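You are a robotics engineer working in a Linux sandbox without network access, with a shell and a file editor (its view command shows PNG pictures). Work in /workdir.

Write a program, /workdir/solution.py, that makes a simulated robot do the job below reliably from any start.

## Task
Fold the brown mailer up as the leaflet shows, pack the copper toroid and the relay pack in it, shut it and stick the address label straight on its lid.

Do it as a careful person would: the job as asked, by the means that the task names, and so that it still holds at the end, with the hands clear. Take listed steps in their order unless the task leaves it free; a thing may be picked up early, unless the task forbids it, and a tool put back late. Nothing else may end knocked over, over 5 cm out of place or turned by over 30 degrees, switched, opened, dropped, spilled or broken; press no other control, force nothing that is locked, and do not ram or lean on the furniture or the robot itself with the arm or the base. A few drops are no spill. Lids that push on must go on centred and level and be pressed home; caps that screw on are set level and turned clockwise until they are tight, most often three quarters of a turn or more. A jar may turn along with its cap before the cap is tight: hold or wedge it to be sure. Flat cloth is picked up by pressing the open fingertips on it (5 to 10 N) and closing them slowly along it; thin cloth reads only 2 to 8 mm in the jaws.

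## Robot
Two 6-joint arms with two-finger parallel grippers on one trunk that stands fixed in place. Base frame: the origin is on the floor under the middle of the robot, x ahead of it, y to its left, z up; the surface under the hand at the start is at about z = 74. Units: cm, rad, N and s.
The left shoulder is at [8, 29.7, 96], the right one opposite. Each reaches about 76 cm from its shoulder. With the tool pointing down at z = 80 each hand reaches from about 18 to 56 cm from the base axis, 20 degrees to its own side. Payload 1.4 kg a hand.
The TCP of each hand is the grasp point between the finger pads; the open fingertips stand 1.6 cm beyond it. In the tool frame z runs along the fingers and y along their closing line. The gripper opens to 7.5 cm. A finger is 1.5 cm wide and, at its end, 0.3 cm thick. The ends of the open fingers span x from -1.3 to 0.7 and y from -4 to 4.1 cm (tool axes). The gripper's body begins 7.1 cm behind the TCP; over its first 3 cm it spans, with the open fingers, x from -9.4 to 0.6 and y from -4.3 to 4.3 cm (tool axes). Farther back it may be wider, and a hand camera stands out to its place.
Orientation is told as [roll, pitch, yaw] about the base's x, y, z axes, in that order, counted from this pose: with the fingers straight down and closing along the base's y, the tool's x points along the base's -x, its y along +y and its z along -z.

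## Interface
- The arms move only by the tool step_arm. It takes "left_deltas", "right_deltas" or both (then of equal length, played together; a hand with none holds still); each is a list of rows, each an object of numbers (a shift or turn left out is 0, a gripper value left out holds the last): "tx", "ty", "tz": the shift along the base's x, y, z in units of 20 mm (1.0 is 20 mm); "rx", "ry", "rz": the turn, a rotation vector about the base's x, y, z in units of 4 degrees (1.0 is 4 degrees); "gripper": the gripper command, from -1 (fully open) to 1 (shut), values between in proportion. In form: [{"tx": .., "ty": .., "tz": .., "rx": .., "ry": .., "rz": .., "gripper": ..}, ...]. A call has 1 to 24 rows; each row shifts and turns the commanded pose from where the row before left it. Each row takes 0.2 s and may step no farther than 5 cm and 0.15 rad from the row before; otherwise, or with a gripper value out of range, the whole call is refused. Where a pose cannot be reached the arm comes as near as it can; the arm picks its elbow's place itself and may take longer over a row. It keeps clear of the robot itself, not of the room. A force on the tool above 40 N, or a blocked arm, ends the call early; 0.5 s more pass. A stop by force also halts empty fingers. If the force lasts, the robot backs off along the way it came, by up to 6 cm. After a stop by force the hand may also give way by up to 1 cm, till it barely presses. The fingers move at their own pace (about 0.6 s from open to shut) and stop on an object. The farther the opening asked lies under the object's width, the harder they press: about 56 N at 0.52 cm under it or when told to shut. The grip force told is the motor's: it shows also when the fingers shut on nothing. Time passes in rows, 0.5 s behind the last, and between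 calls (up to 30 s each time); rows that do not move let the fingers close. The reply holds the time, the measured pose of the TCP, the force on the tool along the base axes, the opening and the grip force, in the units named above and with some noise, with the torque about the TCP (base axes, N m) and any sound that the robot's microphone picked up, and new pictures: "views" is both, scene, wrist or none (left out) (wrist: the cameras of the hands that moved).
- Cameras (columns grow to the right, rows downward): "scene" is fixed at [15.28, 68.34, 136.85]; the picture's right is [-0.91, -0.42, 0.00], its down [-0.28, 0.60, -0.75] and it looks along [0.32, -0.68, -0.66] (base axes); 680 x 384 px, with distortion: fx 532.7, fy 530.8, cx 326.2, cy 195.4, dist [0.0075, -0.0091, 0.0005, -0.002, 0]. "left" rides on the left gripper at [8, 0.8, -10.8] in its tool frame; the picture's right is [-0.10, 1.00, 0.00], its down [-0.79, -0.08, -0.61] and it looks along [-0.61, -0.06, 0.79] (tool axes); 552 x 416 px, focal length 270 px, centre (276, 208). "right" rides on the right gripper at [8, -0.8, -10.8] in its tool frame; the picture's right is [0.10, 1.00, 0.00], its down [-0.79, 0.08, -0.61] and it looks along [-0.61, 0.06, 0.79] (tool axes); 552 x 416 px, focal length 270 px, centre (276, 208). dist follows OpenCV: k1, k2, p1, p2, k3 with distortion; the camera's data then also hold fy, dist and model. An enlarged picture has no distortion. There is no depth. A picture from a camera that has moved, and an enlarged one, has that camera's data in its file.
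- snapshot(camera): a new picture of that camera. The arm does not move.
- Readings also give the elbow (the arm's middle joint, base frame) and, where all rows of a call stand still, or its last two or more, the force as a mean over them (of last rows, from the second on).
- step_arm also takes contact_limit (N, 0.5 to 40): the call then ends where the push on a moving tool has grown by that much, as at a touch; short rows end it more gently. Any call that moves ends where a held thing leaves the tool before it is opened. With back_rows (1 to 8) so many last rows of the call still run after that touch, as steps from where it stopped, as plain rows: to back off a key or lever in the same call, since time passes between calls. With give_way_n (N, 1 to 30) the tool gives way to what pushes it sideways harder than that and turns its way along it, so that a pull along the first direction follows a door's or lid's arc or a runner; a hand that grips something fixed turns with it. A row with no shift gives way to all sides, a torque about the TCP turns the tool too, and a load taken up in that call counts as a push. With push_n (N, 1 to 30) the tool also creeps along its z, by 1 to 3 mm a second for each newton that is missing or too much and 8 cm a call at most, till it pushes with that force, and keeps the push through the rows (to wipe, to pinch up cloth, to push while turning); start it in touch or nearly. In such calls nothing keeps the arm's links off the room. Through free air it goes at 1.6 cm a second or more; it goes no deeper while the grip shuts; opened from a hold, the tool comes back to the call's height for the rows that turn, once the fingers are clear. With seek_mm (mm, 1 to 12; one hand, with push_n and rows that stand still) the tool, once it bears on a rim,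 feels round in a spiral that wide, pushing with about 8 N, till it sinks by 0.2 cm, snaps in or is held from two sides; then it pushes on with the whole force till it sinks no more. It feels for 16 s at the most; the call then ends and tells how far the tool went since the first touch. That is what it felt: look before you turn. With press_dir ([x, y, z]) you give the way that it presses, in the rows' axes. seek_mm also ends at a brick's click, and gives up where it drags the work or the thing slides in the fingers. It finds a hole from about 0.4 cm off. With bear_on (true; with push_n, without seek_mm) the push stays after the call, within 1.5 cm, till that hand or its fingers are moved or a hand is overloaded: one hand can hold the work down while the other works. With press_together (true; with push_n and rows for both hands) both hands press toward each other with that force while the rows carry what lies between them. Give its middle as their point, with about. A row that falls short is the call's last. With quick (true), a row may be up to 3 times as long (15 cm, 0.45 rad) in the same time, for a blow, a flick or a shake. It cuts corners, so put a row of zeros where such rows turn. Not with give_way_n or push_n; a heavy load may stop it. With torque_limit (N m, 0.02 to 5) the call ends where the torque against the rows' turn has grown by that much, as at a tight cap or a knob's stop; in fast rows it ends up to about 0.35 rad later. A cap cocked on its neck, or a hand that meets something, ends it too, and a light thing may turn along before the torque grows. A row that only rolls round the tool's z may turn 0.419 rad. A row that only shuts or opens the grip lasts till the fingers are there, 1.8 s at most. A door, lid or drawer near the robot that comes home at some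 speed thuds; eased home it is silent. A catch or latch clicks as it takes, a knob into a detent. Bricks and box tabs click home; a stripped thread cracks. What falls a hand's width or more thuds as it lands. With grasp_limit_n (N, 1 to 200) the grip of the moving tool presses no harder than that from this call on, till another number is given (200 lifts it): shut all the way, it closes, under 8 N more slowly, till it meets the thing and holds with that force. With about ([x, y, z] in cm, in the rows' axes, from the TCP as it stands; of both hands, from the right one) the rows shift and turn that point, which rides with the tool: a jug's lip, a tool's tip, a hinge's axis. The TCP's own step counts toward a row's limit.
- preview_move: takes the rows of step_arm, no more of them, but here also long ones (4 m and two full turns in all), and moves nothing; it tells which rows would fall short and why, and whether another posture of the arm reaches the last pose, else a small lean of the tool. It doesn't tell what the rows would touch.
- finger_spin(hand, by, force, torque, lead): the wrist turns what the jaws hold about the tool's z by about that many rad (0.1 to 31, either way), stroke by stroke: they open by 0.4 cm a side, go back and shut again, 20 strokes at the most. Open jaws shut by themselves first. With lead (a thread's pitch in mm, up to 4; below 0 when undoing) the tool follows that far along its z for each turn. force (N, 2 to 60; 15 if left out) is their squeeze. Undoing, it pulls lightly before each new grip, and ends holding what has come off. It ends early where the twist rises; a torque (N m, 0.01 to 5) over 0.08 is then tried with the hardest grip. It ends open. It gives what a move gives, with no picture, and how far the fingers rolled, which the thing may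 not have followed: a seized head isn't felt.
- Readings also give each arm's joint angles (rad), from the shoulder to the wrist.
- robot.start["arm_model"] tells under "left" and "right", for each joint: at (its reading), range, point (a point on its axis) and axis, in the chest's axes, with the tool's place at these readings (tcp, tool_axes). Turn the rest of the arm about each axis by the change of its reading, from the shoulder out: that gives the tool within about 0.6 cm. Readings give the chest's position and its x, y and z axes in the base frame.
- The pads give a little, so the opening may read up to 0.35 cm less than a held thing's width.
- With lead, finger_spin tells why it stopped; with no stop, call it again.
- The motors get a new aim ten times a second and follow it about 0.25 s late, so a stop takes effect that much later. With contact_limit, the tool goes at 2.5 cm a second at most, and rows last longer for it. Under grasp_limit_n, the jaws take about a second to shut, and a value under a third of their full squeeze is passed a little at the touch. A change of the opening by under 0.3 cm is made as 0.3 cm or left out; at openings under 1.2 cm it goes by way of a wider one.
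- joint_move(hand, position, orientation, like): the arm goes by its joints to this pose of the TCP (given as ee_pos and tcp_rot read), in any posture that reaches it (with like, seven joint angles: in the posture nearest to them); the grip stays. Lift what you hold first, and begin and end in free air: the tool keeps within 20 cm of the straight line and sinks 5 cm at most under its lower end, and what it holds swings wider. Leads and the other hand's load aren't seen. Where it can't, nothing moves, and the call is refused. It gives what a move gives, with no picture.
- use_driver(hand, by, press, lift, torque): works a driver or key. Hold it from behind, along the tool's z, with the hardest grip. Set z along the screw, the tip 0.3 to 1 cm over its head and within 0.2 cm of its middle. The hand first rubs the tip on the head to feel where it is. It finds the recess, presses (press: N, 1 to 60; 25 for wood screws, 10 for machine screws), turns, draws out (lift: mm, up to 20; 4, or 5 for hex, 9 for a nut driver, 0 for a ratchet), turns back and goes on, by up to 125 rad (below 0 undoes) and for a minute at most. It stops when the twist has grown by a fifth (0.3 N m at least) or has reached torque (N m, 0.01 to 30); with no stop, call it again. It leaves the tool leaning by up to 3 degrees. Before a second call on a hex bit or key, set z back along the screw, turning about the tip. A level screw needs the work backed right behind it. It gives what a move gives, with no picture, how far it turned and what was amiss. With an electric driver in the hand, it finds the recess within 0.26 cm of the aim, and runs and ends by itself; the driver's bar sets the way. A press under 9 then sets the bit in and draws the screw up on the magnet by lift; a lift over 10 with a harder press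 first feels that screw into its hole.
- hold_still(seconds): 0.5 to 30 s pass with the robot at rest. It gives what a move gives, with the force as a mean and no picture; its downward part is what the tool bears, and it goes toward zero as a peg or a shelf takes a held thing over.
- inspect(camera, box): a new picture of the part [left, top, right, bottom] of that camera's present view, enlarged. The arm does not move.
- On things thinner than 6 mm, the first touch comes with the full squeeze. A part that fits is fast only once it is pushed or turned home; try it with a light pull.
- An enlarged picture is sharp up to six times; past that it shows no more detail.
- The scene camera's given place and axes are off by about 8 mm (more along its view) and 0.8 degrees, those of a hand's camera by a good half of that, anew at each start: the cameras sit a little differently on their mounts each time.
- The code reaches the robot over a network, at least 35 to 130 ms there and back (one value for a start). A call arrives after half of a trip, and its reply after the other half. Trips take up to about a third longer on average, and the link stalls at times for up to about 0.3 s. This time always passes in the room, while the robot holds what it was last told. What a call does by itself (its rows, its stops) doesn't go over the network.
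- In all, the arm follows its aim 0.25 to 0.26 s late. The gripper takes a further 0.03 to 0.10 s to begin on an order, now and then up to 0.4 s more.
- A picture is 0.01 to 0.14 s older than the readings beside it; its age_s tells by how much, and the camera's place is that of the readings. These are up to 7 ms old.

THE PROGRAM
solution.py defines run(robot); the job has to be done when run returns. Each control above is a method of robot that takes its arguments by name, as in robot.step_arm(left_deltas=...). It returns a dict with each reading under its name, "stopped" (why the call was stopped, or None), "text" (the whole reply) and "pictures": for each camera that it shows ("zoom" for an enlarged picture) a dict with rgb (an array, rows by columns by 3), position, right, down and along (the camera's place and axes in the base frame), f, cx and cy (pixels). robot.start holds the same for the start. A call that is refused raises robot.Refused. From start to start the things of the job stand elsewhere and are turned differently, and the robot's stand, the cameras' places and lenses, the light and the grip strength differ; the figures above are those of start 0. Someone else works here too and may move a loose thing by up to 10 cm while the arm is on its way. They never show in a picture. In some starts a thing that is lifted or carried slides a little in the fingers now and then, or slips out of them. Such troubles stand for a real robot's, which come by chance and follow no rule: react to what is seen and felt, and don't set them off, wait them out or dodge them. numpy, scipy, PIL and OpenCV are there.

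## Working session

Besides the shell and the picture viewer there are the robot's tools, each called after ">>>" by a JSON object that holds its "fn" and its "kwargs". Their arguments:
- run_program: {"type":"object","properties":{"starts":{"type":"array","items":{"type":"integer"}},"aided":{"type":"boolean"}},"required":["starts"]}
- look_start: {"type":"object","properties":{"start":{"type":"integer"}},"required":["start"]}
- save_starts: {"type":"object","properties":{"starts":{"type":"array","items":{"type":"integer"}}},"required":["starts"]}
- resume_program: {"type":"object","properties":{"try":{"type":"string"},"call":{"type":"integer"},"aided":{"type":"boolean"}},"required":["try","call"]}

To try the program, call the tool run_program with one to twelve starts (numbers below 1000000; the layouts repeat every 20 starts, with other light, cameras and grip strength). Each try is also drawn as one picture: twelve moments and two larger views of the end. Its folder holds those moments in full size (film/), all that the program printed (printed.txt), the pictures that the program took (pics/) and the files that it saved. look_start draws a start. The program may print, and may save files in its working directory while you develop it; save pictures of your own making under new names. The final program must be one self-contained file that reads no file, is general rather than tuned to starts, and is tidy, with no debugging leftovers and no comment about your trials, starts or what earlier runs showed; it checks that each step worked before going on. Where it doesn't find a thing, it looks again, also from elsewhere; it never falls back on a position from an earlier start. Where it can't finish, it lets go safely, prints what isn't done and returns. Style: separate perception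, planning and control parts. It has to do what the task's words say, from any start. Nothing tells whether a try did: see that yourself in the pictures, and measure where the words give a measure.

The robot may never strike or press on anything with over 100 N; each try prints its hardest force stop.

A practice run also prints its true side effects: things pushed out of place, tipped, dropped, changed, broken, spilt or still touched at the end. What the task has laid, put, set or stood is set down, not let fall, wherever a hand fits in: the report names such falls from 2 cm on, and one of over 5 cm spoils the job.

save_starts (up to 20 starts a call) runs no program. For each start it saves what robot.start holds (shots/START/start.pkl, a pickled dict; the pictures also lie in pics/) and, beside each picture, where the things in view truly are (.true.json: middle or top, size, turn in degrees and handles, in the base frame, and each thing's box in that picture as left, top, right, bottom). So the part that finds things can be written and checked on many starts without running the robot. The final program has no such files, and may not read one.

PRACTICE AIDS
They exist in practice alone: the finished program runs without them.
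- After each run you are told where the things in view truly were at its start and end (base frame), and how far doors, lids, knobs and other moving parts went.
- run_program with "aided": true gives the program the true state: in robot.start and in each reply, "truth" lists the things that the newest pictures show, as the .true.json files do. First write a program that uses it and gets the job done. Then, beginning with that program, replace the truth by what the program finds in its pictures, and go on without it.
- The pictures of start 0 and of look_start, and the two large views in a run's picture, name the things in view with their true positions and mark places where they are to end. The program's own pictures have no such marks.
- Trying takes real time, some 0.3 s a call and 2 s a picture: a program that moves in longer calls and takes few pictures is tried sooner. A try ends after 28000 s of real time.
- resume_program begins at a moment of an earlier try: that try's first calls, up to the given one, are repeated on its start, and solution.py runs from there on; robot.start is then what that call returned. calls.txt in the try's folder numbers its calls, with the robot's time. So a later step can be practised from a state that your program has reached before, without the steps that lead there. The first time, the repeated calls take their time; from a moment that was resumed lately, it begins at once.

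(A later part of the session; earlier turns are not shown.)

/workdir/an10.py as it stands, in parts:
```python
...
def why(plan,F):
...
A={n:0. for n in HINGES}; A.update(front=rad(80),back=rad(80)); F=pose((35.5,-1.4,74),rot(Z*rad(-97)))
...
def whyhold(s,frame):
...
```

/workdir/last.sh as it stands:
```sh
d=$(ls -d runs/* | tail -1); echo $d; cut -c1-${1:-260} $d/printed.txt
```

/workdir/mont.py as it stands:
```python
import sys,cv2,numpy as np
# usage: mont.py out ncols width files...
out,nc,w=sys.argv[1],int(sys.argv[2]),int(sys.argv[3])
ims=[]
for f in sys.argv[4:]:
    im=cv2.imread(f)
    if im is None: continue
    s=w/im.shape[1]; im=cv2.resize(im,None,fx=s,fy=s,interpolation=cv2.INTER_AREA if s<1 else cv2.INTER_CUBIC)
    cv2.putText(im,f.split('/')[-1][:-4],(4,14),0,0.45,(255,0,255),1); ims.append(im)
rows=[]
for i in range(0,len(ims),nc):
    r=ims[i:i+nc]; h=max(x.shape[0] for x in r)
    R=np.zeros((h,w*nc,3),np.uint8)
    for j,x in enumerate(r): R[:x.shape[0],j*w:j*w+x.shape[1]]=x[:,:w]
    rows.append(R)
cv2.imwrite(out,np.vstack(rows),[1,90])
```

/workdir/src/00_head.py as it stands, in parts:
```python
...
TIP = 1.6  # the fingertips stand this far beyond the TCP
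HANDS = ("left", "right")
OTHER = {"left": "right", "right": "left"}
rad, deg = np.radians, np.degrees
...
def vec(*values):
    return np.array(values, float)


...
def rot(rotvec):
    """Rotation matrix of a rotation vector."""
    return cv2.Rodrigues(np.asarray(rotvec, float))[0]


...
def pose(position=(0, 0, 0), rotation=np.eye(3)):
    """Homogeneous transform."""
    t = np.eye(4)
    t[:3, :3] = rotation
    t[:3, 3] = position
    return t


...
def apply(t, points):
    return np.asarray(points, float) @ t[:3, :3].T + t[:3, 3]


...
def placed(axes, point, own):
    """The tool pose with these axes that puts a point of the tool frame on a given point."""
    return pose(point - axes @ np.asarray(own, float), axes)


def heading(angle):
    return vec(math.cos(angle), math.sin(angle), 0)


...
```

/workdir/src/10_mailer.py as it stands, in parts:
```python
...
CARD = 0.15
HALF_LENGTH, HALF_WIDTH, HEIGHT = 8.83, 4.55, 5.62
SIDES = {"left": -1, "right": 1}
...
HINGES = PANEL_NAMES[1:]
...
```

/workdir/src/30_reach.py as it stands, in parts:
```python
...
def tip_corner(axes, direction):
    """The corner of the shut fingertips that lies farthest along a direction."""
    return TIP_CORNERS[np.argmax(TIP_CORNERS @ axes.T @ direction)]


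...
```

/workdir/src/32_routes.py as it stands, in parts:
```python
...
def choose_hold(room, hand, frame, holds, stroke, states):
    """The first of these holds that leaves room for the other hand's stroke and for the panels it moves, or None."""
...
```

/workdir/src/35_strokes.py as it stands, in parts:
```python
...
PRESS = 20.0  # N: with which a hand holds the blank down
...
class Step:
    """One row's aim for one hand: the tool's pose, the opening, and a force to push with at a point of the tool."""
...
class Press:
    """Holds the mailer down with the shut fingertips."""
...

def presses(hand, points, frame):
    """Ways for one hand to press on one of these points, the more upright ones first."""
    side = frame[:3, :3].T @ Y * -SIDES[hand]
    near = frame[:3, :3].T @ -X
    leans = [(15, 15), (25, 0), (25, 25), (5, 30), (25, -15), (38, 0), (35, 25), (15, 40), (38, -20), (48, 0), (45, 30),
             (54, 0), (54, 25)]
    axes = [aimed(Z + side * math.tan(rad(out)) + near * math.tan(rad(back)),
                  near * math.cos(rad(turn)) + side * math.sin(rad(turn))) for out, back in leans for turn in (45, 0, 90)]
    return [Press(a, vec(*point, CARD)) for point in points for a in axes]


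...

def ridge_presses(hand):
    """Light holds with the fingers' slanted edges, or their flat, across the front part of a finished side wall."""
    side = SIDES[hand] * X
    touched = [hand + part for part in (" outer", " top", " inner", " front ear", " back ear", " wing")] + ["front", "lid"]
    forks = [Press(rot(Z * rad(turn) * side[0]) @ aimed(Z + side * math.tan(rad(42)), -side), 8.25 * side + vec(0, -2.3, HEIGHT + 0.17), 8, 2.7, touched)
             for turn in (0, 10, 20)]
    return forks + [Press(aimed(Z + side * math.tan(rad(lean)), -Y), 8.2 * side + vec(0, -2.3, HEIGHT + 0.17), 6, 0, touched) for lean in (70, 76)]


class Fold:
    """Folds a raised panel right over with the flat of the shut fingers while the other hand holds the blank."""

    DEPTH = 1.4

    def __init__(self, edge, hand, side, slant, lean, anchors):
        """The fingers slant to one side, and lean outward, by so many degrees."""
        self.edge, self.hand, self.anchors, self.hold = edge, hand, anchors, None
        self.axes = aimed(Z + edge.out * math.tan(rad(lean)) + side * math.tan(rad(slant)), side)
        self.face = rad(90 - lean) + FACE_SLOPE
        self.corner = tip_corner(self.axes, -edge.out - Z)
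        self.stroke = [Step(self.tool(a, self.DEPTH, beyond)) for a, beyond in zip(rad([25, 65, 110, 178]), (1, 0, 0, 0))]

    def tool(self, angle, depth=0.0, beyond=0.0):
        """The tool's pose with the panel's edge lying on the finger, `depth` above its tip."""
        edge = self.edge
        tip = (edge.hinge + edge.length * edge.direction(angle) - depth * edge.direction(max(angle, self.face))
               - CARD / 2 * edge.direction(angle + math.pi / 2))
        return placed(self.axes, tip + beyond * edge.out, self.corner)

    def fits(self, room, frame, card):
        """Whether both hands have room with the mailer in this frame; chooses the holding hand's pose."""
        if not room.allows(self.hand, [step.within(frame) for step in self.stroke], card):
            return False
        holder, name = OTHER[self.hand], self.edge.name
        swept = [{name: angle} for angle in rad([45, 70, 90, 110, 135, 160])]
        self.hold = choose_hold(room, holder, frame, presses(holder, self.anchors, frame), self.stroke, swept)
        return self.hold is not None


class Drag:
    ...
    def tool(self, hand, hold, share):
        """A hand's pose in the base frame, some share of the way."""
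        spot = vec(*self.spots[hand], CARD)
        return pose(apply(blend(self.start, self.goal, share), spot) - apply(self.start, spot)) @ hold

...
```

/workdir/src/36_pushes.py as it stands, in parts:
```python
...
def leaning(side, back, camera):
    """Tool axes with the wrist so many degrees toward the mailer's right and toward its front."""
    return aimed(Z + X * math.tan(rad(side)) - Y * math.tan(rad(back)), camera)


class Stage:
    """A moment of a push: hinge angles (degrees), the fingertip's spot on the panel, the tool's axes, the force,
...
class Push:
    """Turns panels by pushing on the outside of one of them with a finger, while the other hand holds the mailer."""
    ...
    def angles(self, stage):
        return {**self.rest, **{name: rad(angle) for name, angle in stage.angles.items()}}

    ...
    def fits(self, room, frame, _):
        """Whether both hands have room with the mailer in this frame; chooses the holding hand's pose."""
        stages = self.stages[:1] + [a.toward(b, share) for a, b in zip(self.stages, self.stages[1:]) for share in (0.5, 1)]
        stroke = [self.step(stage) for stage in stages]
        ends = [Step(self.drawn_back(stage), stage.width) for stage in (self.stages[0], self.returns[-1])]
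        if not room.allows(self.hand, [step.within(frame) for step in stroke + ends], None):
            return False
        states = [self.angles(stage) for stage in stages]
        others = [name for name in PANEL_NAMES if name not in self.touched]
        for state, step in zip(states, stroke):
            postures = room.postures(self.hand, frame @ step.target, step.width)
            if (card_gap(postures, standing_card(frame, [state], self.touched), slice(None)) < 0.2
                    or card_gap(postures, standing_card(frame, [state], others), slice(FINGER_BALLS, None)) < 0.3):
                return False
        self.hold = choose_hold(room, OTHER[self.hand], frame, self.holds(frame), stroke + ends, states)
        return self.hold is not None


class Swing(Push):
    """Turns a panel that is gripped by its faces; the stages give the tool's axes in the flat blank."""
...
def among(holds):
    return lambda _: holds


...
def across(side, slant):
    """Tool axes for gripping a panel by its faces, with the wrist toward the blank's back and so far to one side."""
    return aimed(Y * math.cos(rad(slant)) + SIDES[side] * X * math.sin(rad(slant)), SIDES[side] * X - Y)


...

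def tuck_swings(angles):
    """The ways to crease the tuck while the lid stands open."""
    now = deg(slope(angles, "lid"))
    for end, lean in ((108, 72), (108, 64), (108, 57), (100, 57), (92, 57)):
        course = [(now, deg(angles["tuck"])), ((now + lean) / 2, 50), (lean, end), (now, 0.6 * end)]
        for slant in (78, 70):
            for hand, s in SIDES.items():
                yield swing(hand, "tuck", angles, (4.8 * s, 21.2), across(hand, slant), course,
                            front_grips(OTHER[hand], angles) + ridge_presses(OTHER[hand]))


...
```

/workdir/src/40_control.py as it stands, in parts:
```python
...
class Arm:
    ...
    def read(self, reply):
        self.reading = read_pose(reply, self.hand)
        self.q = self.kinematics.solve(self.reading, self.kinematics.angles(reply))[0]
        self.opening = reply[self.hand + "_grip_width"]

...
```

>>> {"fn": "resume_program", "kwargs": {"try": "095_start14", "call": 296, "aided": true}}

```text
start 14: the program ran to its end; ended at 635 s after 79 calls; force stops 0; side effects: none; picture: runs/096_start14/film.png
truly, at the start (base frame, cm): brown mailer middle [38.2, 2.4, 74.1], turned -85.0 degrees; copper toroid middle [48.5, 26.3, 74.8], turned 20.0 degrees; brown mailer inside top [38.6, 2.4, 74.3], turned -85.0 degrees; relay pack middle [32.5, 27.2, 74.8], turned -124.0 degrees; address label middle [57.9, -29.0, 81.6], turned -109.0 degrees; brown mailer left wall top middle [36.9, 17.1, 74.1], turned to -0.0 degrees (shut 90.0, open 0.0); brown mailer left inner wall middle [36.7, 20.1, 74.1], turned to -0.0 degrees (shut 90.0, open 0.0); brown mailer left outer wall middle [37.2, 14.0, 74.1], turned to -0.0 degrees (shut 90.0, open 0.0); brown mailer right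 front ear middle [32.0, -8.7, 74.1], turned to -0.0 degrees (shut 90.0, open 0.0); brown mailer left front ear middle [30.2, 12.1, 74.1], turned to -0.0 degrees (shut 90.0, open 0.0); brown mailer front wall middle [31.0, 1.7, 74.1], turned to 0.0 degrees (shut 90.0, open 0.0); brown mailer left back ear middle [44.5, 13.4, 74.1], turned to 0.0 degrees (shut 90.0, open 0.0); brown mailer right outer wall middle [39.3, -9.2, 74.1], turned to -0.0 degrees (shut 90.0, open 0.0); brown mailer right wall top middle [39.5, -12.4, 74.1], turned to -0.0 degrees (shut 90.0, open 0.0); brown mailer right inner wall middle [39.8, -15.4, 74.1], turned to -0.0 degrees (shut 90.0, open 0.0); brown mailer left lid wing middle [51.8, 13.3, 74.1], turned to 0.0 degrees (shut 90.0, open 0.0)
truly, at the end (base frame, cm): brown mailer middle [38.4, -2.7, 74.1], turned -96.0 degrees; copper toroid middle [48.5, 26.3, 74.8], turned 20.0 degrees; brown mailer inside top [38.8, -2.7, 74.3], turned -96.0 degrees; relay pack middle [32.5, 27.2, 74.8], turned -124.0 degrees; address label middle [57.9, -29.0, 81.6], turned -109.0 degrees; brown mailer left lid wing middle [41.7, 4.8, 84.1], turned to 89.1 degrees (shut 90.0, open 0.0); brown mailer right lid wing middle [40.1, -10.7, 84.1], turned to 88.2 degrees (shut 90.0, open 0.0); brown mailer tuck flap middle [43.0, -3.2, 91.0], turned to -1.2 degrees (shut 90.0, open 0.0); brown mailer left wall top middle [39.3, 5.8, 79.8], turned to 82.1 degrees (shut 90.0, open 0.0); brown mailer lid middle [42.9, -3.1, 84.1], turned to 0.6 degrees (shut 90.0, open 0.0); brown mailer right wall top middle [37.5, -11.1, 79.8], turned to 80.8 degrees (shut 90.0, open 0.0); brown mailer left inner wall middle [39.2, 5.4, 77.1], turned to 97.1 degrees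 (shut 90.0, open 0.0); brown mailer left outer wall middle [39.3, 6.1, 77.0], turned to 89.5 degrees (shut 90.0, open 0.0); brown mailer right back ear middle [40.1, -11.4, 76.8], turned to 89.4 degrees (shut 90.0, open 0.0); brown mailer right inner wall middle [37.5, -10.8, 77.1], turned to 98.4 degrees (shut 90.0, open 0.0); brown mailer right outer wall middle [37.4, -11.5, 77.0], turned to 89.6 degrees (shut 90.0, open 0.0)
truly, parts that move: brown mailer left wall top turns from 90 (shut) to 0 (open) degrees: -0 at the start, -0 to 98.2 on the way, 82.1 at the end; brown mailer left inner wall turns from 90 (shut) to 0 (open) degrees: -0 at the start, -0.1 to 109.9 on the way, 97.1 at the end; brown mailer left outer wall turns from 90 (shut) to 0 (open) degrees: -0 at the start, -0.1 to 90.5 on the way, 89.5 at the end; brown mailer right front ear turns from 90 (shut) to 0 (open) degrees: -0 at the start, -1 to 154.9 on the way, 89.4 at the end; brown mailer left front ear turns from 90 (shut) to 0 (open) degrees: -0 at the start, -1 to 154.1 on the way, 89.4 at the end; brown mailer front wall turns from 90 (shut) to 0 (open) degrees: 0 at the start, 0 to 92 on the way, 89.6 at the end; brown mailer left back ear turns from 90 (shut) to 0 (open) degrees: 0 at the start, -0.7 to 172 on the way, 89.4 at the end; brown mailer right outer wall turns from 90 (shut) to 0 (open) degrees: -0 at the start, -0.1 to 90.5 on the way, 89.6 at the end
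98}
light 0.93 9.6 [-7.93  0.44  2.25]
   [326] heard: click
stroked 0.96 7.1 [-7.82  0.36  1.07] 1 [-0.5, -2.1, 11.9]
   CHEAT box [38.21 -0.01] -95.0
4 look n 34 box 38.63 -2.81 -94.6 true [38.6, -2.9, 74.1] -94.0 0 front=89/89 lbe=89/89 lfe=89/89 li=97/97 lo=89/89 lt=82/82 rbe=89/89 rfe=89/89 ri=98/98 ro=89/88 rt=80/80 t 505.8
5 left [38.6, -2.9, 74.1] -94.0 0 fw=89 lbe=89 lfe=89 liw=97 low=89 lwt=82 rbe=89 rfe=89 riw=98 row=89 rwt=80
CHECKPOINT left_rolled call 332
6 look n 1 box 38.61 -2.82 -94.5 true [38.6, -2.9, 74.1] -94.0 0 lbe=89/89 li=97/97 lo=89/89 lt=82/82 rbe=89/89 ri=98/98 ro=89/88 rt=80/80 tuck=1/0 t 517.6
7 look n 82 box 38.74 -2.87 -94.8 true [38.7, -2.9, 74.2] -95.0 1 back=89/88 li=97/97 lo=89/89 lt=82/82 rbe=89/89 ri=98/98 ro=89/88 rt=80/80 tuck=0/-1 t 523.2
openings [0.2, 0.2]
8 gripped [38.7, -2.9, 74.2] -94.0 1 liw=97 low=89 lwt=82 rbe=89 rfe=89 riw=98 row=89 rwt=80
   at [88, 0, 75] lag [-0.03  0.1   0.11] more [0. 0. 0.] {'rg': 75, 'lid': 0, 'back': 89}
   at [88, 0, 149] lag [0.41 0.46 0.09] more [0. 0. 0.] {'rg': 147, 'lid': -1, 'back': 89}
9 pushed [38.4, -2.3, 74.3] -93.0 2 bw=89 fw=89 lwt=82 lid=0 rbe=89 rfe=89 riw=98 rlw=147 row=89 rwt=80 tf=-8
10 look n 79 box 38.25 -2.30 -95.2 true [38.5, -2.4, 74.1] -95.0 0 li=97/97 lt=82/82 lid=0/1 rbe=89/89 rfe=89/89 ri=98/98 ro=89/88 rt=80/80 rg=88/88 t 569.4
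11 right [38.5, -2.4, 74.1] -95.0 0 liw=97 lwt=82 rbe=89 rfe=89 riw=98 rlw=88 row=89 rwt=80
CHECKPOINT right_wing call 353
12 look n 1 box 38.22 -2.29 -95.1 true [38.5, -2.4, 74.1] -95.0 0 li=97/97 lo=89/89 lt=82/82 lid=0/1 rbe=89/89 ri=98/98 ro=89/89 rt=80/80 rg=88/88 t 582.5
13 look n 53 box 38.74 -2.42 -94.5 true [38.8, -2.3, 74.2] -96.0 1 li=97/97 lo=89/89 lt=82/82 rbe=89/89 ri=98/98 ro=89/89 rt=80/80 rg=88/88 tuck=-1/0 t 588.0
openings [0.2, 0.2]
14 gripped [38.8, -2.3, 74.3] -96.0 2 lfe=89 liw=97 llw=2 low=89 lwt=82 rbe=89 riw=98 rlw=88 rwt=80
   at [88, 0, 75] lag [-0.05 -0.01 -0.17] more [0. 0. 0.] {'lg': 77, 'lid': 0, 'back': 89}
   at [88, 0, 149] lag [-0.46  0.47 -0.18] more [0. 0. 0.] {'lg': 148, 'lid': -1, 'back': 89}
15 pushed [38.3, -2.8, 74.3] -97.0 2 bw=89 fw=89 lfe=89 liw=97 llw=148 low=89 lwt=82 rlw=88 rwt=80 tf=-7
16 look n 68 box 38.12 -2.65 -97.2 true [38.4, -2.7, 74.1] -96.0 0 lfe=89/89 li=97/97 lo=89/88 lt=82/82 lg=89/89 rbe=89/89 ri=98/98 rt=80/80 rg=88/88 tuck=-1/-1 t 634.1
17 left [38.4, -2.7, 74.1] -96.0 0 lfe=89 liw=97 llw=89 low=89 lwt=82 rbe=89 riw=98 rlw=88 rwt=80 tf=-1
CHECKPOINT left_wing call 375
```

```bash
cd /workdir; ./last.sh 170 | head -20
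```

```text
runs/096_start14
1 look n 16 box 37.97 -0.52 -94.4 true [38.2, -0.3, 74.1] -94.0 0 back=88/89 front=89/89 lo=0/0 lt=0/0 lid=0/1 rbe=89/89 rfe=89/89 ri=101/101 ro=89/89 rt=78/78 t 468.6
   CHEAT box [37.97 -0.52] -94.4
2 look n 100 box 38.21 -0.01 -95.0 true [38.6, -0.4, 74.2] -94.0 1 back=88/89 front=89/89 lo=0/0 lt=0/0 lid=0/1 rbe=89/89 rfe=89/89 ri=101/101 ro=89/89 rt=78/78 t 473.2
3 under [38.3, -0.7, 75.5] -94.0 17 bw=88 fw=91 low=1 lid=0 rbe=89 rfe=89 riw=101 row=89 rwt=78
   at [40, 22, 10] lag [-0.01 -0.01  0.03] more [0. 0. 0.] {'li': 9, 'lt': 14, 'lo': 40, 'back': 89}
   at [65, 22, 10] lag [-0.12 -0.13 -0.03] more [0. 0. 0.] {'li': 7, 'lt': 12, 'lo': 67}
   at [88, 24, 10] lag [-0.26 -0.38 -0.28] more [0. 0. 0.] {'li': 7, 'lt': 12, 'lo': 90}
   at [92, 48, 12] lag [-0.04 -0.23 -0.15] more [0. 0. 0.] {'li': 14, 'lt': 43, 'lo': 90}
   at [91, 76, 12] lag [-0.48 -0.31 -0.24] more [0. 0. 0.] {'lt': 77, 'li': 12, 'lo': 87}
   at [90, 96, 20] lag [ 0.   -0.33 -0.3 ] more [0. 0. 0.] {'lt': 81, 'li': 40, 'lo': 85}
   at [90, 96, 48] lag [-0.07 -0.56 -0.16] more [0. 0. 0.] {'li': 56, 'lo': 89, 'lt': 95}
   at [90, 90, 70] lag [-0.5  -0.5  -0.41] more [0. 0. 0.] {'li': 62, 'lo': 89, 'lt': 98}
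light 0.93 9.6 [-7.93  0.44  2.25]
   [326] heard: click
stroked 0.96 7.1 [-7.82  0.36  1.07] 1 [-0.5, -2.1, 11.9]
   CHEAT box [38.21 -0.01] -95.0
4 look n 34 box 38.63 -2.81 -94.6 true [38.6, -2.9, 74.1] -94.0 0 front=89/89 lbe=89/89 lfe=89/89 li=97/97 lo=89/89 lt=82/82 rbe=89/89 rfe=89/89 ri=98/98 ro=89/88 rt=80/8
5 left [38.6, -2.9, 74.1] -94.0 0 fw=89 lbe=89 lfe=89 liw=97 low=89 lwt=82 rbe=89 rfe=89 riw=98 row=89 rwt=80
CHECKPOINT left_rolled call 332
```

```bash
cd /workdir; awk '$1>=303 && $1<=332' runs/096_start14/log.txt | cut -c1-150; python3 mont.py v/a.jpg 3 620 runs/096_start14/s04*.png runs/096_start14/s05*.png runs/096_start14/s16*.png runs/096_start14/s17*.png
```

```text
303 476.5 l2r2 [38.48, 23.77, 75.72] w0.00 f[5.9, 2.0, -3.0] | [34.67, -5.09, 81.54] w0.23 f[-0.4, 0.7, -3.1]
304 477.4 l2r2 [38.07, 23.72, 75.61] w0.00 f[6.3, 2.6, -4.2] | [34.52, -5.15, 81.37] w0.23 f[5.3, 2.4, -2.9]
305 479.1 l5 [38.63, 20.66, 75.73] w0.00 f[7.1, 6.9, -3.8] | [34.54, -5.41, 81.35] w0.23 f[5.3, 0.5, -2.6]
307 481.2 l7r7 [37.39, 19.74, 78.3] w0.00 f[6.7, 2.9, -4.6] | [33.32, -5.55, 78.53] w0.23 f[-0.7, -1.8, 10.6]
308 483.4 l8 [38.34, 15.35, 82.94] w0.00 f[7.2, 1.6, -0.5] | [33.31, -5.56, 78.51] w0.23 f[0.1, -3.2, 9.9]
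310 485.3 l6 [39.1, 10.87, 85.41] w0.00 f[0.1, 1.1, -4.7] | [33.31, -5.56, 78.51] w0.23 f[-0.9, -1.8, 11.4]
312 487.2 l6 [38.84, 6.41, 85.87] w0.00 f[-3.9, 4.1, 0.6] | [33.3, -5.56, 78.51] w0.23 f[0.5, -3.1, 10.7]
314 488.7 l4 [38.56, 5.89, 84.34] w3.02 f[-3.8, 5.6, 2.0] | [33.3, -5.55, 78.51] w0.23 f[-0.7, -2.8, 11.8]
316 490.3 l4 [38.75, 6.11, 82.37] w5.80 f[-0.6, -0.8, 4.5] | [33.3, -5.55, 78.51] w0.23 f[-0.5, -2.9, 11.5]
318 491.8 l4 [38.72, 6.35, 80.33] w5.22 f[0.2, -0.6, 5.8] | [33.3, -5.55, 78.51] w0.23 f[-0.7, -2.8, 10.4]
320 493.2 l4 [39.01, 6.64, 78.34] w3.83 f[-1.0, -1.6, 4.5] | [33.3, -5.54, 78.51] w0.23 f[-0.3, -1.8, 11.1]
322 494.5 l3 [38.95, 6.6, 78.01] w2.38 f[0.3, -3.6, 5.7] | [33.29, -5.53, 78.51] w0.23 f[-1.1, -1.8, 9.6]
324 496.6 l7 [39.1, 7.17, 78.23] w0.87 f[0.3, -1.2, -4.7] | [33.29, -5.52, 78.52] w0.23 f[-1.4, -1.3, 11.4]
325 498.6 l7 [39.05, 7.22, 78.25] w0.93 f[-0.1, -0.9, -4.8] | [33.28, -5.5, 78.52] w0.23 f[-0.9, -1.7, 10.3]
326 500.4 l6 [38.84, 7.15, 76.87] w0.96 f[-0.5, -2.1, 11.9] | [33.29, -5.46, 78.5] w0.23 f[0.4, -1.5, 10.6]
327 502.0 l5 [38.58, 7.51, 76.98] w1.57 f[0.5, 0.3, -5.9] | [33.28, -5.46, 78.5] w0.23 f[-0.3, -1.7, 11.2]
328 503.8 l6 [35.09, 7.99, 83.61] w2.96 f[6.1, -3.2, -1.5] | [33.26, -5.44, 78.5] w0.23 f[0.3, -1.0, 11.0]
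329 505.8 r7 [34.97, 8.08, 83.51] w2.96 f[5.0, -4.3, -2.3] | [32.46, -8.09, 82.52] w5.05 f[2.5, 3.3, -1.8]
```

View /workdir/v/a.jpg

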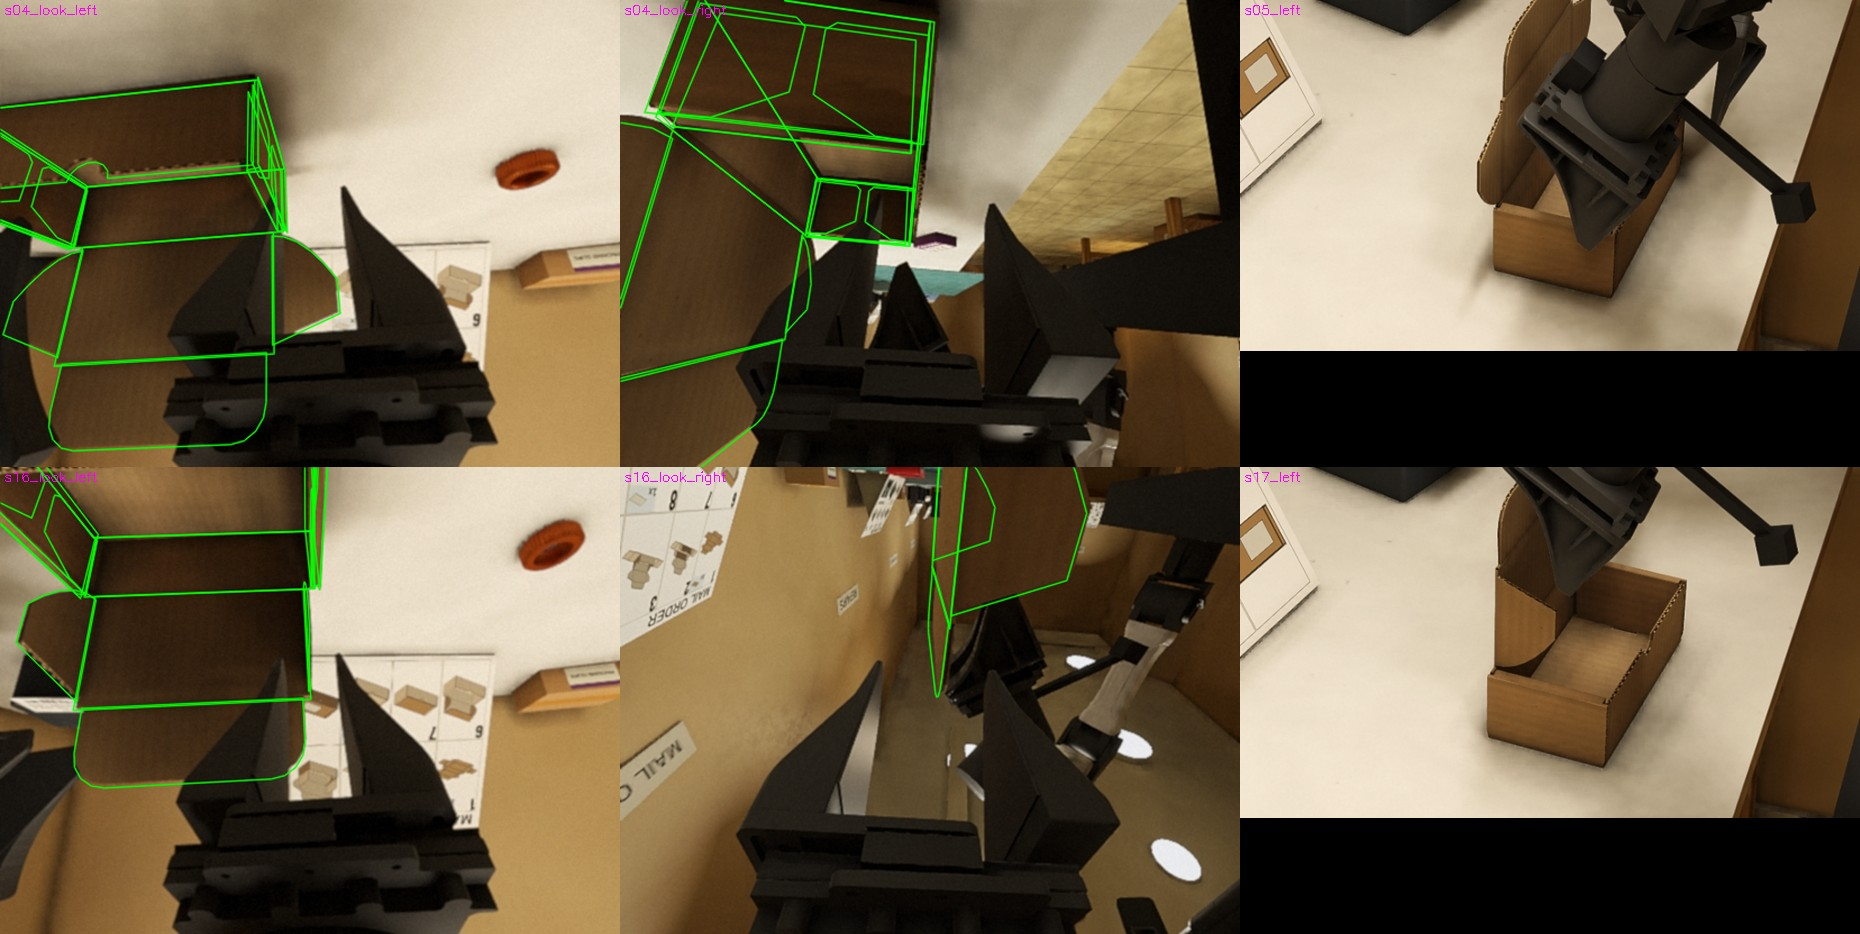

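```bash
cd /workdir; python3 - <<'E'
p='src/36_pushes.py'; t=open(p).read()
a=t.index('def tuck_swings')
t=t[:a]+'''def lid_swings(hand, angles):
    """The ways to bring the lid forward and down by the flat tuck."""
    for end in (68, 60):
        for slant in (79, 85, 72):
            stage = lambda lid, width=0: Stage({"lid": lid}, (5.6 * SIDES[hand], 20.8), across(hand, slant), 0, 0, width)
            start = deg(angles["lid"])
            yield Swing(hand, "tuck", angles, [stage(start, 5), stage(start), stage((start + end) / 2), stage(end)],
                        [stage(end), stage(end, 2.2)], None, touched=["lid", hand + " wing"], reach_in=3.6)


def lid_presses(hand, frame, spot, force):
    """Ways to press on the level lid."""
    return presses(hand, [spot], frame, HEIGHT + CARD, force, ("lid", "tuck", "left wing", "right wing"))


def tuck_creases(hand, angles):
    """The ways to bend the tuck down over the front wall while the other hand holds the lid level."""
    s = SIDES[hand]
    for lean, back in ((50, 32), (56, 24), (44, 40)):
        for turn in (45, 0):
            axes = leaning(s * lean, back, s * heading(rad(-s * turn)))
            stage = lambda tuck, force, off=0.0: Stage({"lid": 90, "tuck": tuck}, (2 * s, 22.3), axes, force, off)
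            yield Push(hand, "tuck", angles, [stage(0, 0, 1.5), stage(25, 4), stage(55, 4), stage(86, 5)], [stage(60, 0), stage(45, 0, 1.2)],
                       lambda frame: lid_presses(OTHER[hand], frame, (-2 * s, -1.6), 10), touched=["front", "lid"])


class Backstop:
    """A finger behind the top of the back wall, for the mailer to lean on."""

    width, touched = 0.0, ("back", "lid")

    def __init__(self, axes, along):
        self.tool = placed(axes, vec(along, HALF_WIDTH + CARD, HEIGHT - 1.2), tip_corner(axes, -Y))
        self.force, self.approach = -Y * 0.01, pose(vec(0, 1.5, 3)) @ self.tool

    def taking(self):
        return [Step(pose(vec(0, y, z)) @ self.tool) for y, z in ((1.5, 2), (1.5, 1), (1.4, 0), (0.9, 0), (0.4, 0), (0, 0))]

    def leaving(self):
        return [Step(pose(vec(0, y, z)) @ self.tool) for y, z in ((0.7, 0), (1.4, 0.5), (1.5, 2), (1.5, 3))]


def tuck_leads(angles):
    """The ways to lead the creased tuck in behind the front wall."""
    lid, tuck = deg(angles["lid"]), deg(angles["tuck"])
    for lean, back, turn in ((45, 35, 45), (52, 28, 45), (52, 28, 0)):
        for hand, s in SIDES.items():
            axes = leaning(s * lean, back, s * heading(rad(-s * turn)))
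            stage = lambda state, force, off=0.0: Stage(dict(zip(("lid", "tuck"), state)), (0, 22.1), axes, force, off)
            stages = [stage((lid, tuck), 0, 1.5), stage((max(lid, 50), tuck + 8), 0.6), stage((52, 78), 1.5), stage((48, 96), 2.5),
                      stage((47, 110), 4), stage((58, 110), 4), stage((68, 108), 3)]
            stops = [Backstop(leaning(-s * side, behind, -Y), 0) for behind in (-8, -3) for side in (45, 54, 60)]
            yield Push(hand, "tuck", angles, stages, [stage((68, 100), 0, 1)], among(stops), touched=["front", "lid"])
'''
t=t.replace('''        self.hold = choose_hold(room, OTHER[self.hand], frame, self.holds(frame), stroke + ends, states)
''','''        if self.holds is None:
            return True
        self.hold = choose_hold(room, OTHER[self.hand], frame, self.holds(frame), stroke + ends, states)
''')
open(p,'w').write(t)
p='src/35_strokes.py'; t=open(p).read()
t=t.replace("def presses(hand, points, frame):","def presses(hand, points, frame, height=CARD, force=PRESS, touched=()):").replace("return [Press(a, vec(*point, CARD)) for point in points for a in axes]","return [Press(a, vec(*point, height), force, 0.0, touched) for point in points for a in axes]")
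a=t.index('def ridge_presses'); b=t.index('class Fold:')
t=t[:a]+t[b:]
open(p,'w').write(t)
E
cat > an21.py <<'E'
from an10 import *
for n in HINGES: A[n]=rad(89.5)
A.update(lid=0,tuck=0)
for x,y,yaw in ((38.4,-2.7,-96),(37,0,-90)):
    F=pose((x,y,74),rot(Z*rad(yaw))); B=dict(A); print(x,y,yaw)
    for h in HANDS:
        for p in list(lid_swings(h,B))[:3]: why(p,F)
    print('crease')
    for h in HANDS:
        for p in tuck_creases(h,B):
            why(p,F)
            if p.hold: print('      ',apply(p.hold.tool,[0,0,TIP]),-p.hold.tool[:3,2])
    print('lead'); B.update(lid=rad(48),tuck=rad(48))
    for p in tuck_leads(B):
        why(p,F)
        if p.hold: print('      ',apply(p.hold.tool,[0,0,TIP]),-p.hold.tool[:3,2])
        else: whyhold(p,F)
E
python3 an21.py | cut -c1-170
```

```text
38.4 -2.7 -96
left margin -19.0 lee -3.9 cmd -3.9 [7.1, 7.1, 7.1, 7.1, 7.1, 6.2, 3.5] ('front', 1) fits False
left margin -21.0 lee -4.2 cmd -4.2 [7.2, 7.2, 7.2, 7.2, 7.2, 6.0, 3.3] ('left outer', 9) fits False
left margin -20.0 lee -4.1 cmd -4.1 [6.9, 6.9, 6.9, 6.9, 6.9, 6.3, 3.6] ('front', 1) fits False
right margin -46.0 lee -9.1 cmd -9.1 [7.1, 7.1, 7.1, 7.1, 7.1, 6.2, 3.5] ('front', 25) fits False
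right margin -43.0 lee -8.6 cmd -8.6 [7.2, 7.2, 7.2, 7.2, 7.2, 6.0, 3.3] ('right outer', 33) fits False
right margin -51.0 lee -10.3 cmd -10.3 [6.9, 6.9, 6.9, 6.9, 6.9, 6.3, 3.5] ('front', 25) fits False
crease
left margin 23.0 lee 2.0 cmd 2.0 [6.3, 5.5, 4.4, 3.6, 2.8, 2.2, 1.8] ('left top', 40) fits True
       [ 1.7 -1.   6. ] [ 0.3 -0.2  0.9]
left margin 16.0 lee 3.1 cmd 3.1 [6.4, 5.8, 5.1, 4.5, 3.9, 3.1, 2.3] ('left inner', 41) fits True
       [ 1.6 -1.2  6. ] [ 0.3 -0.2  0.9]
left margin 29.0 lee 2.8 cmd 3.3 [5.5, 4.4, 3.1, 2.2, 1.5, 1.2, 1.0] ('left outer', 45) fits True
       [ 1.7 -1.   6. ] [ 0.3 -0.2  0.9]
left margin 19.0 lee 1.5 cmd 3.8 [6.0, 5.2, 4.2, 3.5, 2.8, 2.0, 1.2] ('left inner', 41) fits True
       [ 1.6 -1.2  6. ] [ 0.3 -0.2  0.9]
left margin 19.0 lee 0.8 cmd 0.8 [6.7, 6.3, 5.5, 4.9, 4.1, 3.4, 2.7] ('left front ear', 41) fits True
       [ 1.7 -1.   6. ] [ 0.3 -0.2  0.9]
left margin 15.0 lee 1.9 cmd 1.9 [6.6, 6.3, 5.8, 5.3, 4.8, 4.2, 3.5] ('left inner', 41) fits True
       [ 1.6 -1.2  6. ] [ 0.3 -0.2  0.9]
right margin 12.0 lee -1.5 cmd -1.5 [6.3, 5.5, 4.4, 3.6, 2.8, 2.2, 1.8] ('right top', 16) fits False
right margin 8.0 lee 1.5 cmd 1.5 [6.4, 5.8, 5.1, 4.5, 3.9, 3.1, 2.3] ('right inner', 17) fits True
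       [-1.8 -1.   6. ] [-0.2 -0.3  0.9]
right margin 16.0 lee -0.4 cmd -0.4 [5.5, 4.4, 3.1, 2.2, 1.5, 1.2, 1.0] ('right outer', 21) fits False
right margin 8.0 lee 1.5 cmd 1.6 [6.0, 5.2, 4.2, 3.5, 2.8, 2.0, 1.2] ('right inner', 17) fits True
       [-1.6 -1.2  6. ] [-0.2 -0.3  0.9]
right margin 12.0 lee -2.5 cmd -2.5 [6.7, 6.3, 5.5, 4.9, 4.1, 3.4, 2.7] ('right front ear', 17) fits False
right margin 10.0 lee 1.0 cmd 1.0 [6.6, 6.3, 5.8, 5.3, 4.8, 4.2, 3.5] ('right inner', 17) fits True
       [-1.5 -1.3  6. ] [-0.4 -0.   0.9]
lead
left margin 30.0 lee 3.2 cmd 3.2 [7.1, 6.4, 5.7, 5.5, 4.9, 4.5, 4.0, 3.7, 3.4, 3.2, 2.9, 2.8, 2.7] ('lid', 63) fits True
       [-0.2  5.3  4.6] [0.7 0.1 0.7]
right margin 21.0 lee 0.2 cmd 0.2 [7.1, 6.4, 5.7, 5.5, 4.9, 4.5, 4.0, 3.7, 3.4, 3.2, 2.9, 2.8, 2.7] ('lid', 60) fits False
     hold q [25. 63. 65. 41. 46. 21.] lee [3.7 1.8] (2.0, 'left wing', 69) arm 6.8
     hold q [23. 62. 72. 31. 37. 23.] lee [5.1 3.5] (1.5, 'left outer', 63) arm 7.0
     hold q [22. 62. 76. 22. 32. 25.] lee [4.7 4.5] (1.2, 'left outer', 63) arm 7.0
     hold q [25. 58. 73. 33. 47. 25.] lee [5.3 3.7] (1.8, 'left wing', 68) arm 6.6
     hold q [23. 59. 79. 23. 39. 26.] lee [6. 5.] (1.2, 'left outer', 63) arm 6.9
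     hold q [22. 60. 82. 15. 33. 28.] lee [4.9 5.7] (0.9, 'left outer', 63) arm 6.9
left margin 32.0 lee 4.0 cmd 4.0 [5.8, 5.1, 4.3, 4.0, 3.4, 3.0, 2.7, 2.5, 2.2, 2.0, 2.0, 2.0, 2.0] ('lid', 63) fits True
       [-0.2  5.3  4.6] [0.7 0.1 0.7]
right margin 21.0 lee 0.8 cmd 0.8 [5.8, 5.1, 4.3, 4.0, 3.4, 3.0, 2.7, 2.5, 2.2, 2.0, 2.0, 2.0, 2.0] ('lid', 60) fits True
       [-0.2  5.3  4.2] [-0.7  0.1  0.7]
left margin 25.0 lee 5.0 cmd 5.0 [7.2, 6.7, 6.1, 5.8, 5.3, 5.0, 4.7, 4.4, 4.2, 3.9, 3.7, 3.4, 3.2] ('left wing', 46) fits True
       [-0.2  5.3  4.6] [0.7 0.1 0.7]
right margin 16.0 lee 3.1 cmd 3.1 [7.2, 6.7, 6.1, 5.8, 5.3, 5.0, 4.7, 4.4, 4.2, 3.9, 3.7, 3.4, 3.2] ('right wing', 22) fits True
       [-0.2  5.3  4.2] [-0.7  0.1  0.7]
37 0 -90
left margin -37.0 lee -7.4 cmd -7.4 [7.1, 7.1, 7.1, 7.1, 7.1, 6.2, 3.5] ('front', 1) fits False
left margin -36.0 lee -7.2 cmd -7.2 [7.2, 7.2, 7.2, 7.2, 7.2, 6.0, 3.3] ('left outer', 9) fits False
left margin -42.0 lee -8.4 cmd -8.4 [6.9, 6.9, 6.9, 6.9, 6.9, 6.3, 3.6] ('front', 1) fits False
right margin -37.0 lee -7.4 cmd -7.4 [7.1, 7.1, 7.1, 7.1, 7.1, 6.2, 3.5] ('front', 25) fits False
right margin -36.0 lee -7.2 cmd -7.2 [7.2, 7.2, 7.2, 7.2, 7.2, 6.0, 3.3] ('right outer', 33) fits False
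right margin -42.0 lee -8.4 cmd -8.4 [6.9, 6.9, 6.9, 6.9, 6.9, 6.3, 3.5] ('front', 25) fits False
crease
left margin 15.0 lee -1.2 cmd -1.2 [6.3, 5.5, 4.4, 3.6, 2.8, 2.2, 1.8] ('left top', 40) fits False
left margin 9.0 lee 1.8 cmd 1.8 [6.4, 5.8, 5.1, 4.5, 3.9, 3.1, 2.3] ('left inner', 41) fits True
       [ 1.6 -1.2  6. ] [ 0.3 -0.3  0.9]
left margin 19.0 lee -0.1 cmd -0.1 [5.5, 4.4, 3.1, 2.2, 1.5, 1.2, 1.0] ('left outer', 45) fits False
left margin 10.0 lee 1.5 cmd 2.0 [6.0, 5.2, 4.2, 3.5, 2.8, 2.0, 1.2] ('left inner', 41) fits True
       [ 1.6 -1.2  6. ] [ 0.3 -0.3  0.9]
left margin 13.0 lee -2.4 cmd -2.4 [6.7, 6.3, 5.5, 4.9, 4.1, 3.4, 2.7] ('left front ear', 41) fits False
left margin 11.0 lee 0.4 cmd 0.4 [6.6, 6.3, 5.8, 5.3, 4.8, 4.2, 3.5] ('left inner', 41) fits True
       [ 1.8 -1.   6. ] [ 0.3 -0.3  0.9]
right margin 15.0 lee -1.2 cmd -1.2 [6.3, 5.5, 4.4, 3.6, 2.8, 2.2, 1.8] ('right top', 16) fits False
right margin 9.0 lee 1.8 cmd 1.8 [6.4, 5.8, 5.1, 4.5, 3.9, 3.1, 2.3] ('right inner', 17) fits True
       [-1.6 -1.2  6. ] [-0.3 -0.3  0.9]
right margin 19.0 lee -0.1 cmd -0.1 [5.5, 4.4, 3.1, 2.2, 1.5, 1.2, 1.0] ('right outer', 21) fits False
right margin 10.0 lee 1.5 cmd 2.0 [6.0, 5.2, 4.2, 3.5, 2.8, 2.0, 1.2] ('right inner', 17) fits True
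       [-1.6 -1.2  6. ] [-0.3 -0.3  0.9]
right margin 13.0 lee -2.4 cmd -2.4 [6.7, 6.3, 5.5, 4.9, 4.1, 3.4, 2.7] ('right front ear', 17) fits False
right margin 11.0 lee 0.4 cmd 0.4 [6.6, 6.3, 5.8, 5.3, 4.8, 4.2, 3.5] ('right inner', 17) fits True
       [-1.8 -1.   6. ] [-0.3 -0.3  0.9]
lead
left margin 23.0 lee 0.2 cmd 0.2 [7.1, 6.4, 5.7, 5.5, 4.9, 4.5, 4.0, 3.7, 3.4, 3.2, 2.9, 2.8, 2.7] ('lid', 63) fits False
     hold q [23. 53. 84. 29. 47. 26.] lee [7.4 6. ] (2.1, 'right wing', 69) arm 6.5
     hold q [21. 53. 90. 18. 38. 28.] lee [6.1 7.2] (1.6, 'right outer', 60) arm 6.7
     hold q [19. 53. 94.  9. 33. 30.] lee [5.2 6.2] (1.1, 'right outer', 60) arm 6.7
     hold q [23. 50. 90. 22. 48. 29.] lee [7.8 7.4] (1.8, 'tuck', 69) arm 6.4
     hold q [21. 50. 95. 11. 40. 31.] lee [6.4 7.5] (1.4, 'right outer', 60) arm 6.6
     hold q [19. 52. 98.  3. 34. 33.] lee [5.4 6.4] (0.9, 'right outer', 60) arm 6.7
right margin 23.0 lee 0.2 cmd 0.2 [7.1, 6.4, 5.7, 5.5, 4.9, 4.5, 4.0, 3.7, 3.4, 3.2, 2.9, 2.8, 2.7] ('lid', 60) fits False
     hold q [22. 53. 84. 29. 46. 25.] lee [7.  6.1] (2.0, 'left wing', 69) arm 6.8
     hold q [20. 53. 90. 18. 38. 27.] lee [5.7 7.2] (1.5, 'left outer', 63) arm 6.9
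     hold q [19. 54. 94.  9. 33. 29.] lee [4.7 6.1] (1.2, 'left outer', 63) arm 7.0
     hold q [22. 50. 91. 21. 48. 29.] lee [7.4 7.5] (1.8, 'left wing', 68) arm 6.6
     hold q [20. 51. 95. 11. 40. 30.] lee [6.  7.5] (1.2, 'left outer', 63) arm 6.8
     hold q [19. 52. 98.  2. 34. 33.] lee [4.9 6.4] (0.9, 'left outer', 63) arm 6.9
left margin 23.0 lee 0.9 cmd 0.9 [5.8, 5.1, 4.3, 4.0, 3.4, 3.0, 2.7, 2.5, 2.2, 2.0, 2.0, 2.0, 2.0] ('lid', 63) fits True
       [-0.2  5.3  4.6] [0.7 0.1 0.7]
right margin 23.0 lee 0.9 cmd 0.9 [5.8, 5.1, 4.3, 4.0, 3.4, 3.0, 2.7, 2.5, 2.2, 2.0, 2.0, 2.0, 2.0] ('lid', 60) fits True
       [-0.2  5.3  4.2] [-0.7  0.1  0.7]
left margin 17.0 lee 3.5 cmd 3.5 [7.2, 6.7, 6.1, 5.8, 5.3, 5.0, 4.7, 4.4, 4.2, 3.9, 3.7, 3.4, 3.2] ('left wing', 46) fits True
       [-0.2  5.3  4.6] [0.7 0.1 0.7]
right margin 17.0 lee 3.5 cmd 3.5 [7.2, 6.7, 6.1, 5.8, 5.3, 5.0, 4.7, 4.4, 4.2, 3.9, 3.7, 3.4, 3.2] ('right wing', 22) fits True
       [-0.2  5.3  4.2] [-0.7  0.1  0.7]
```

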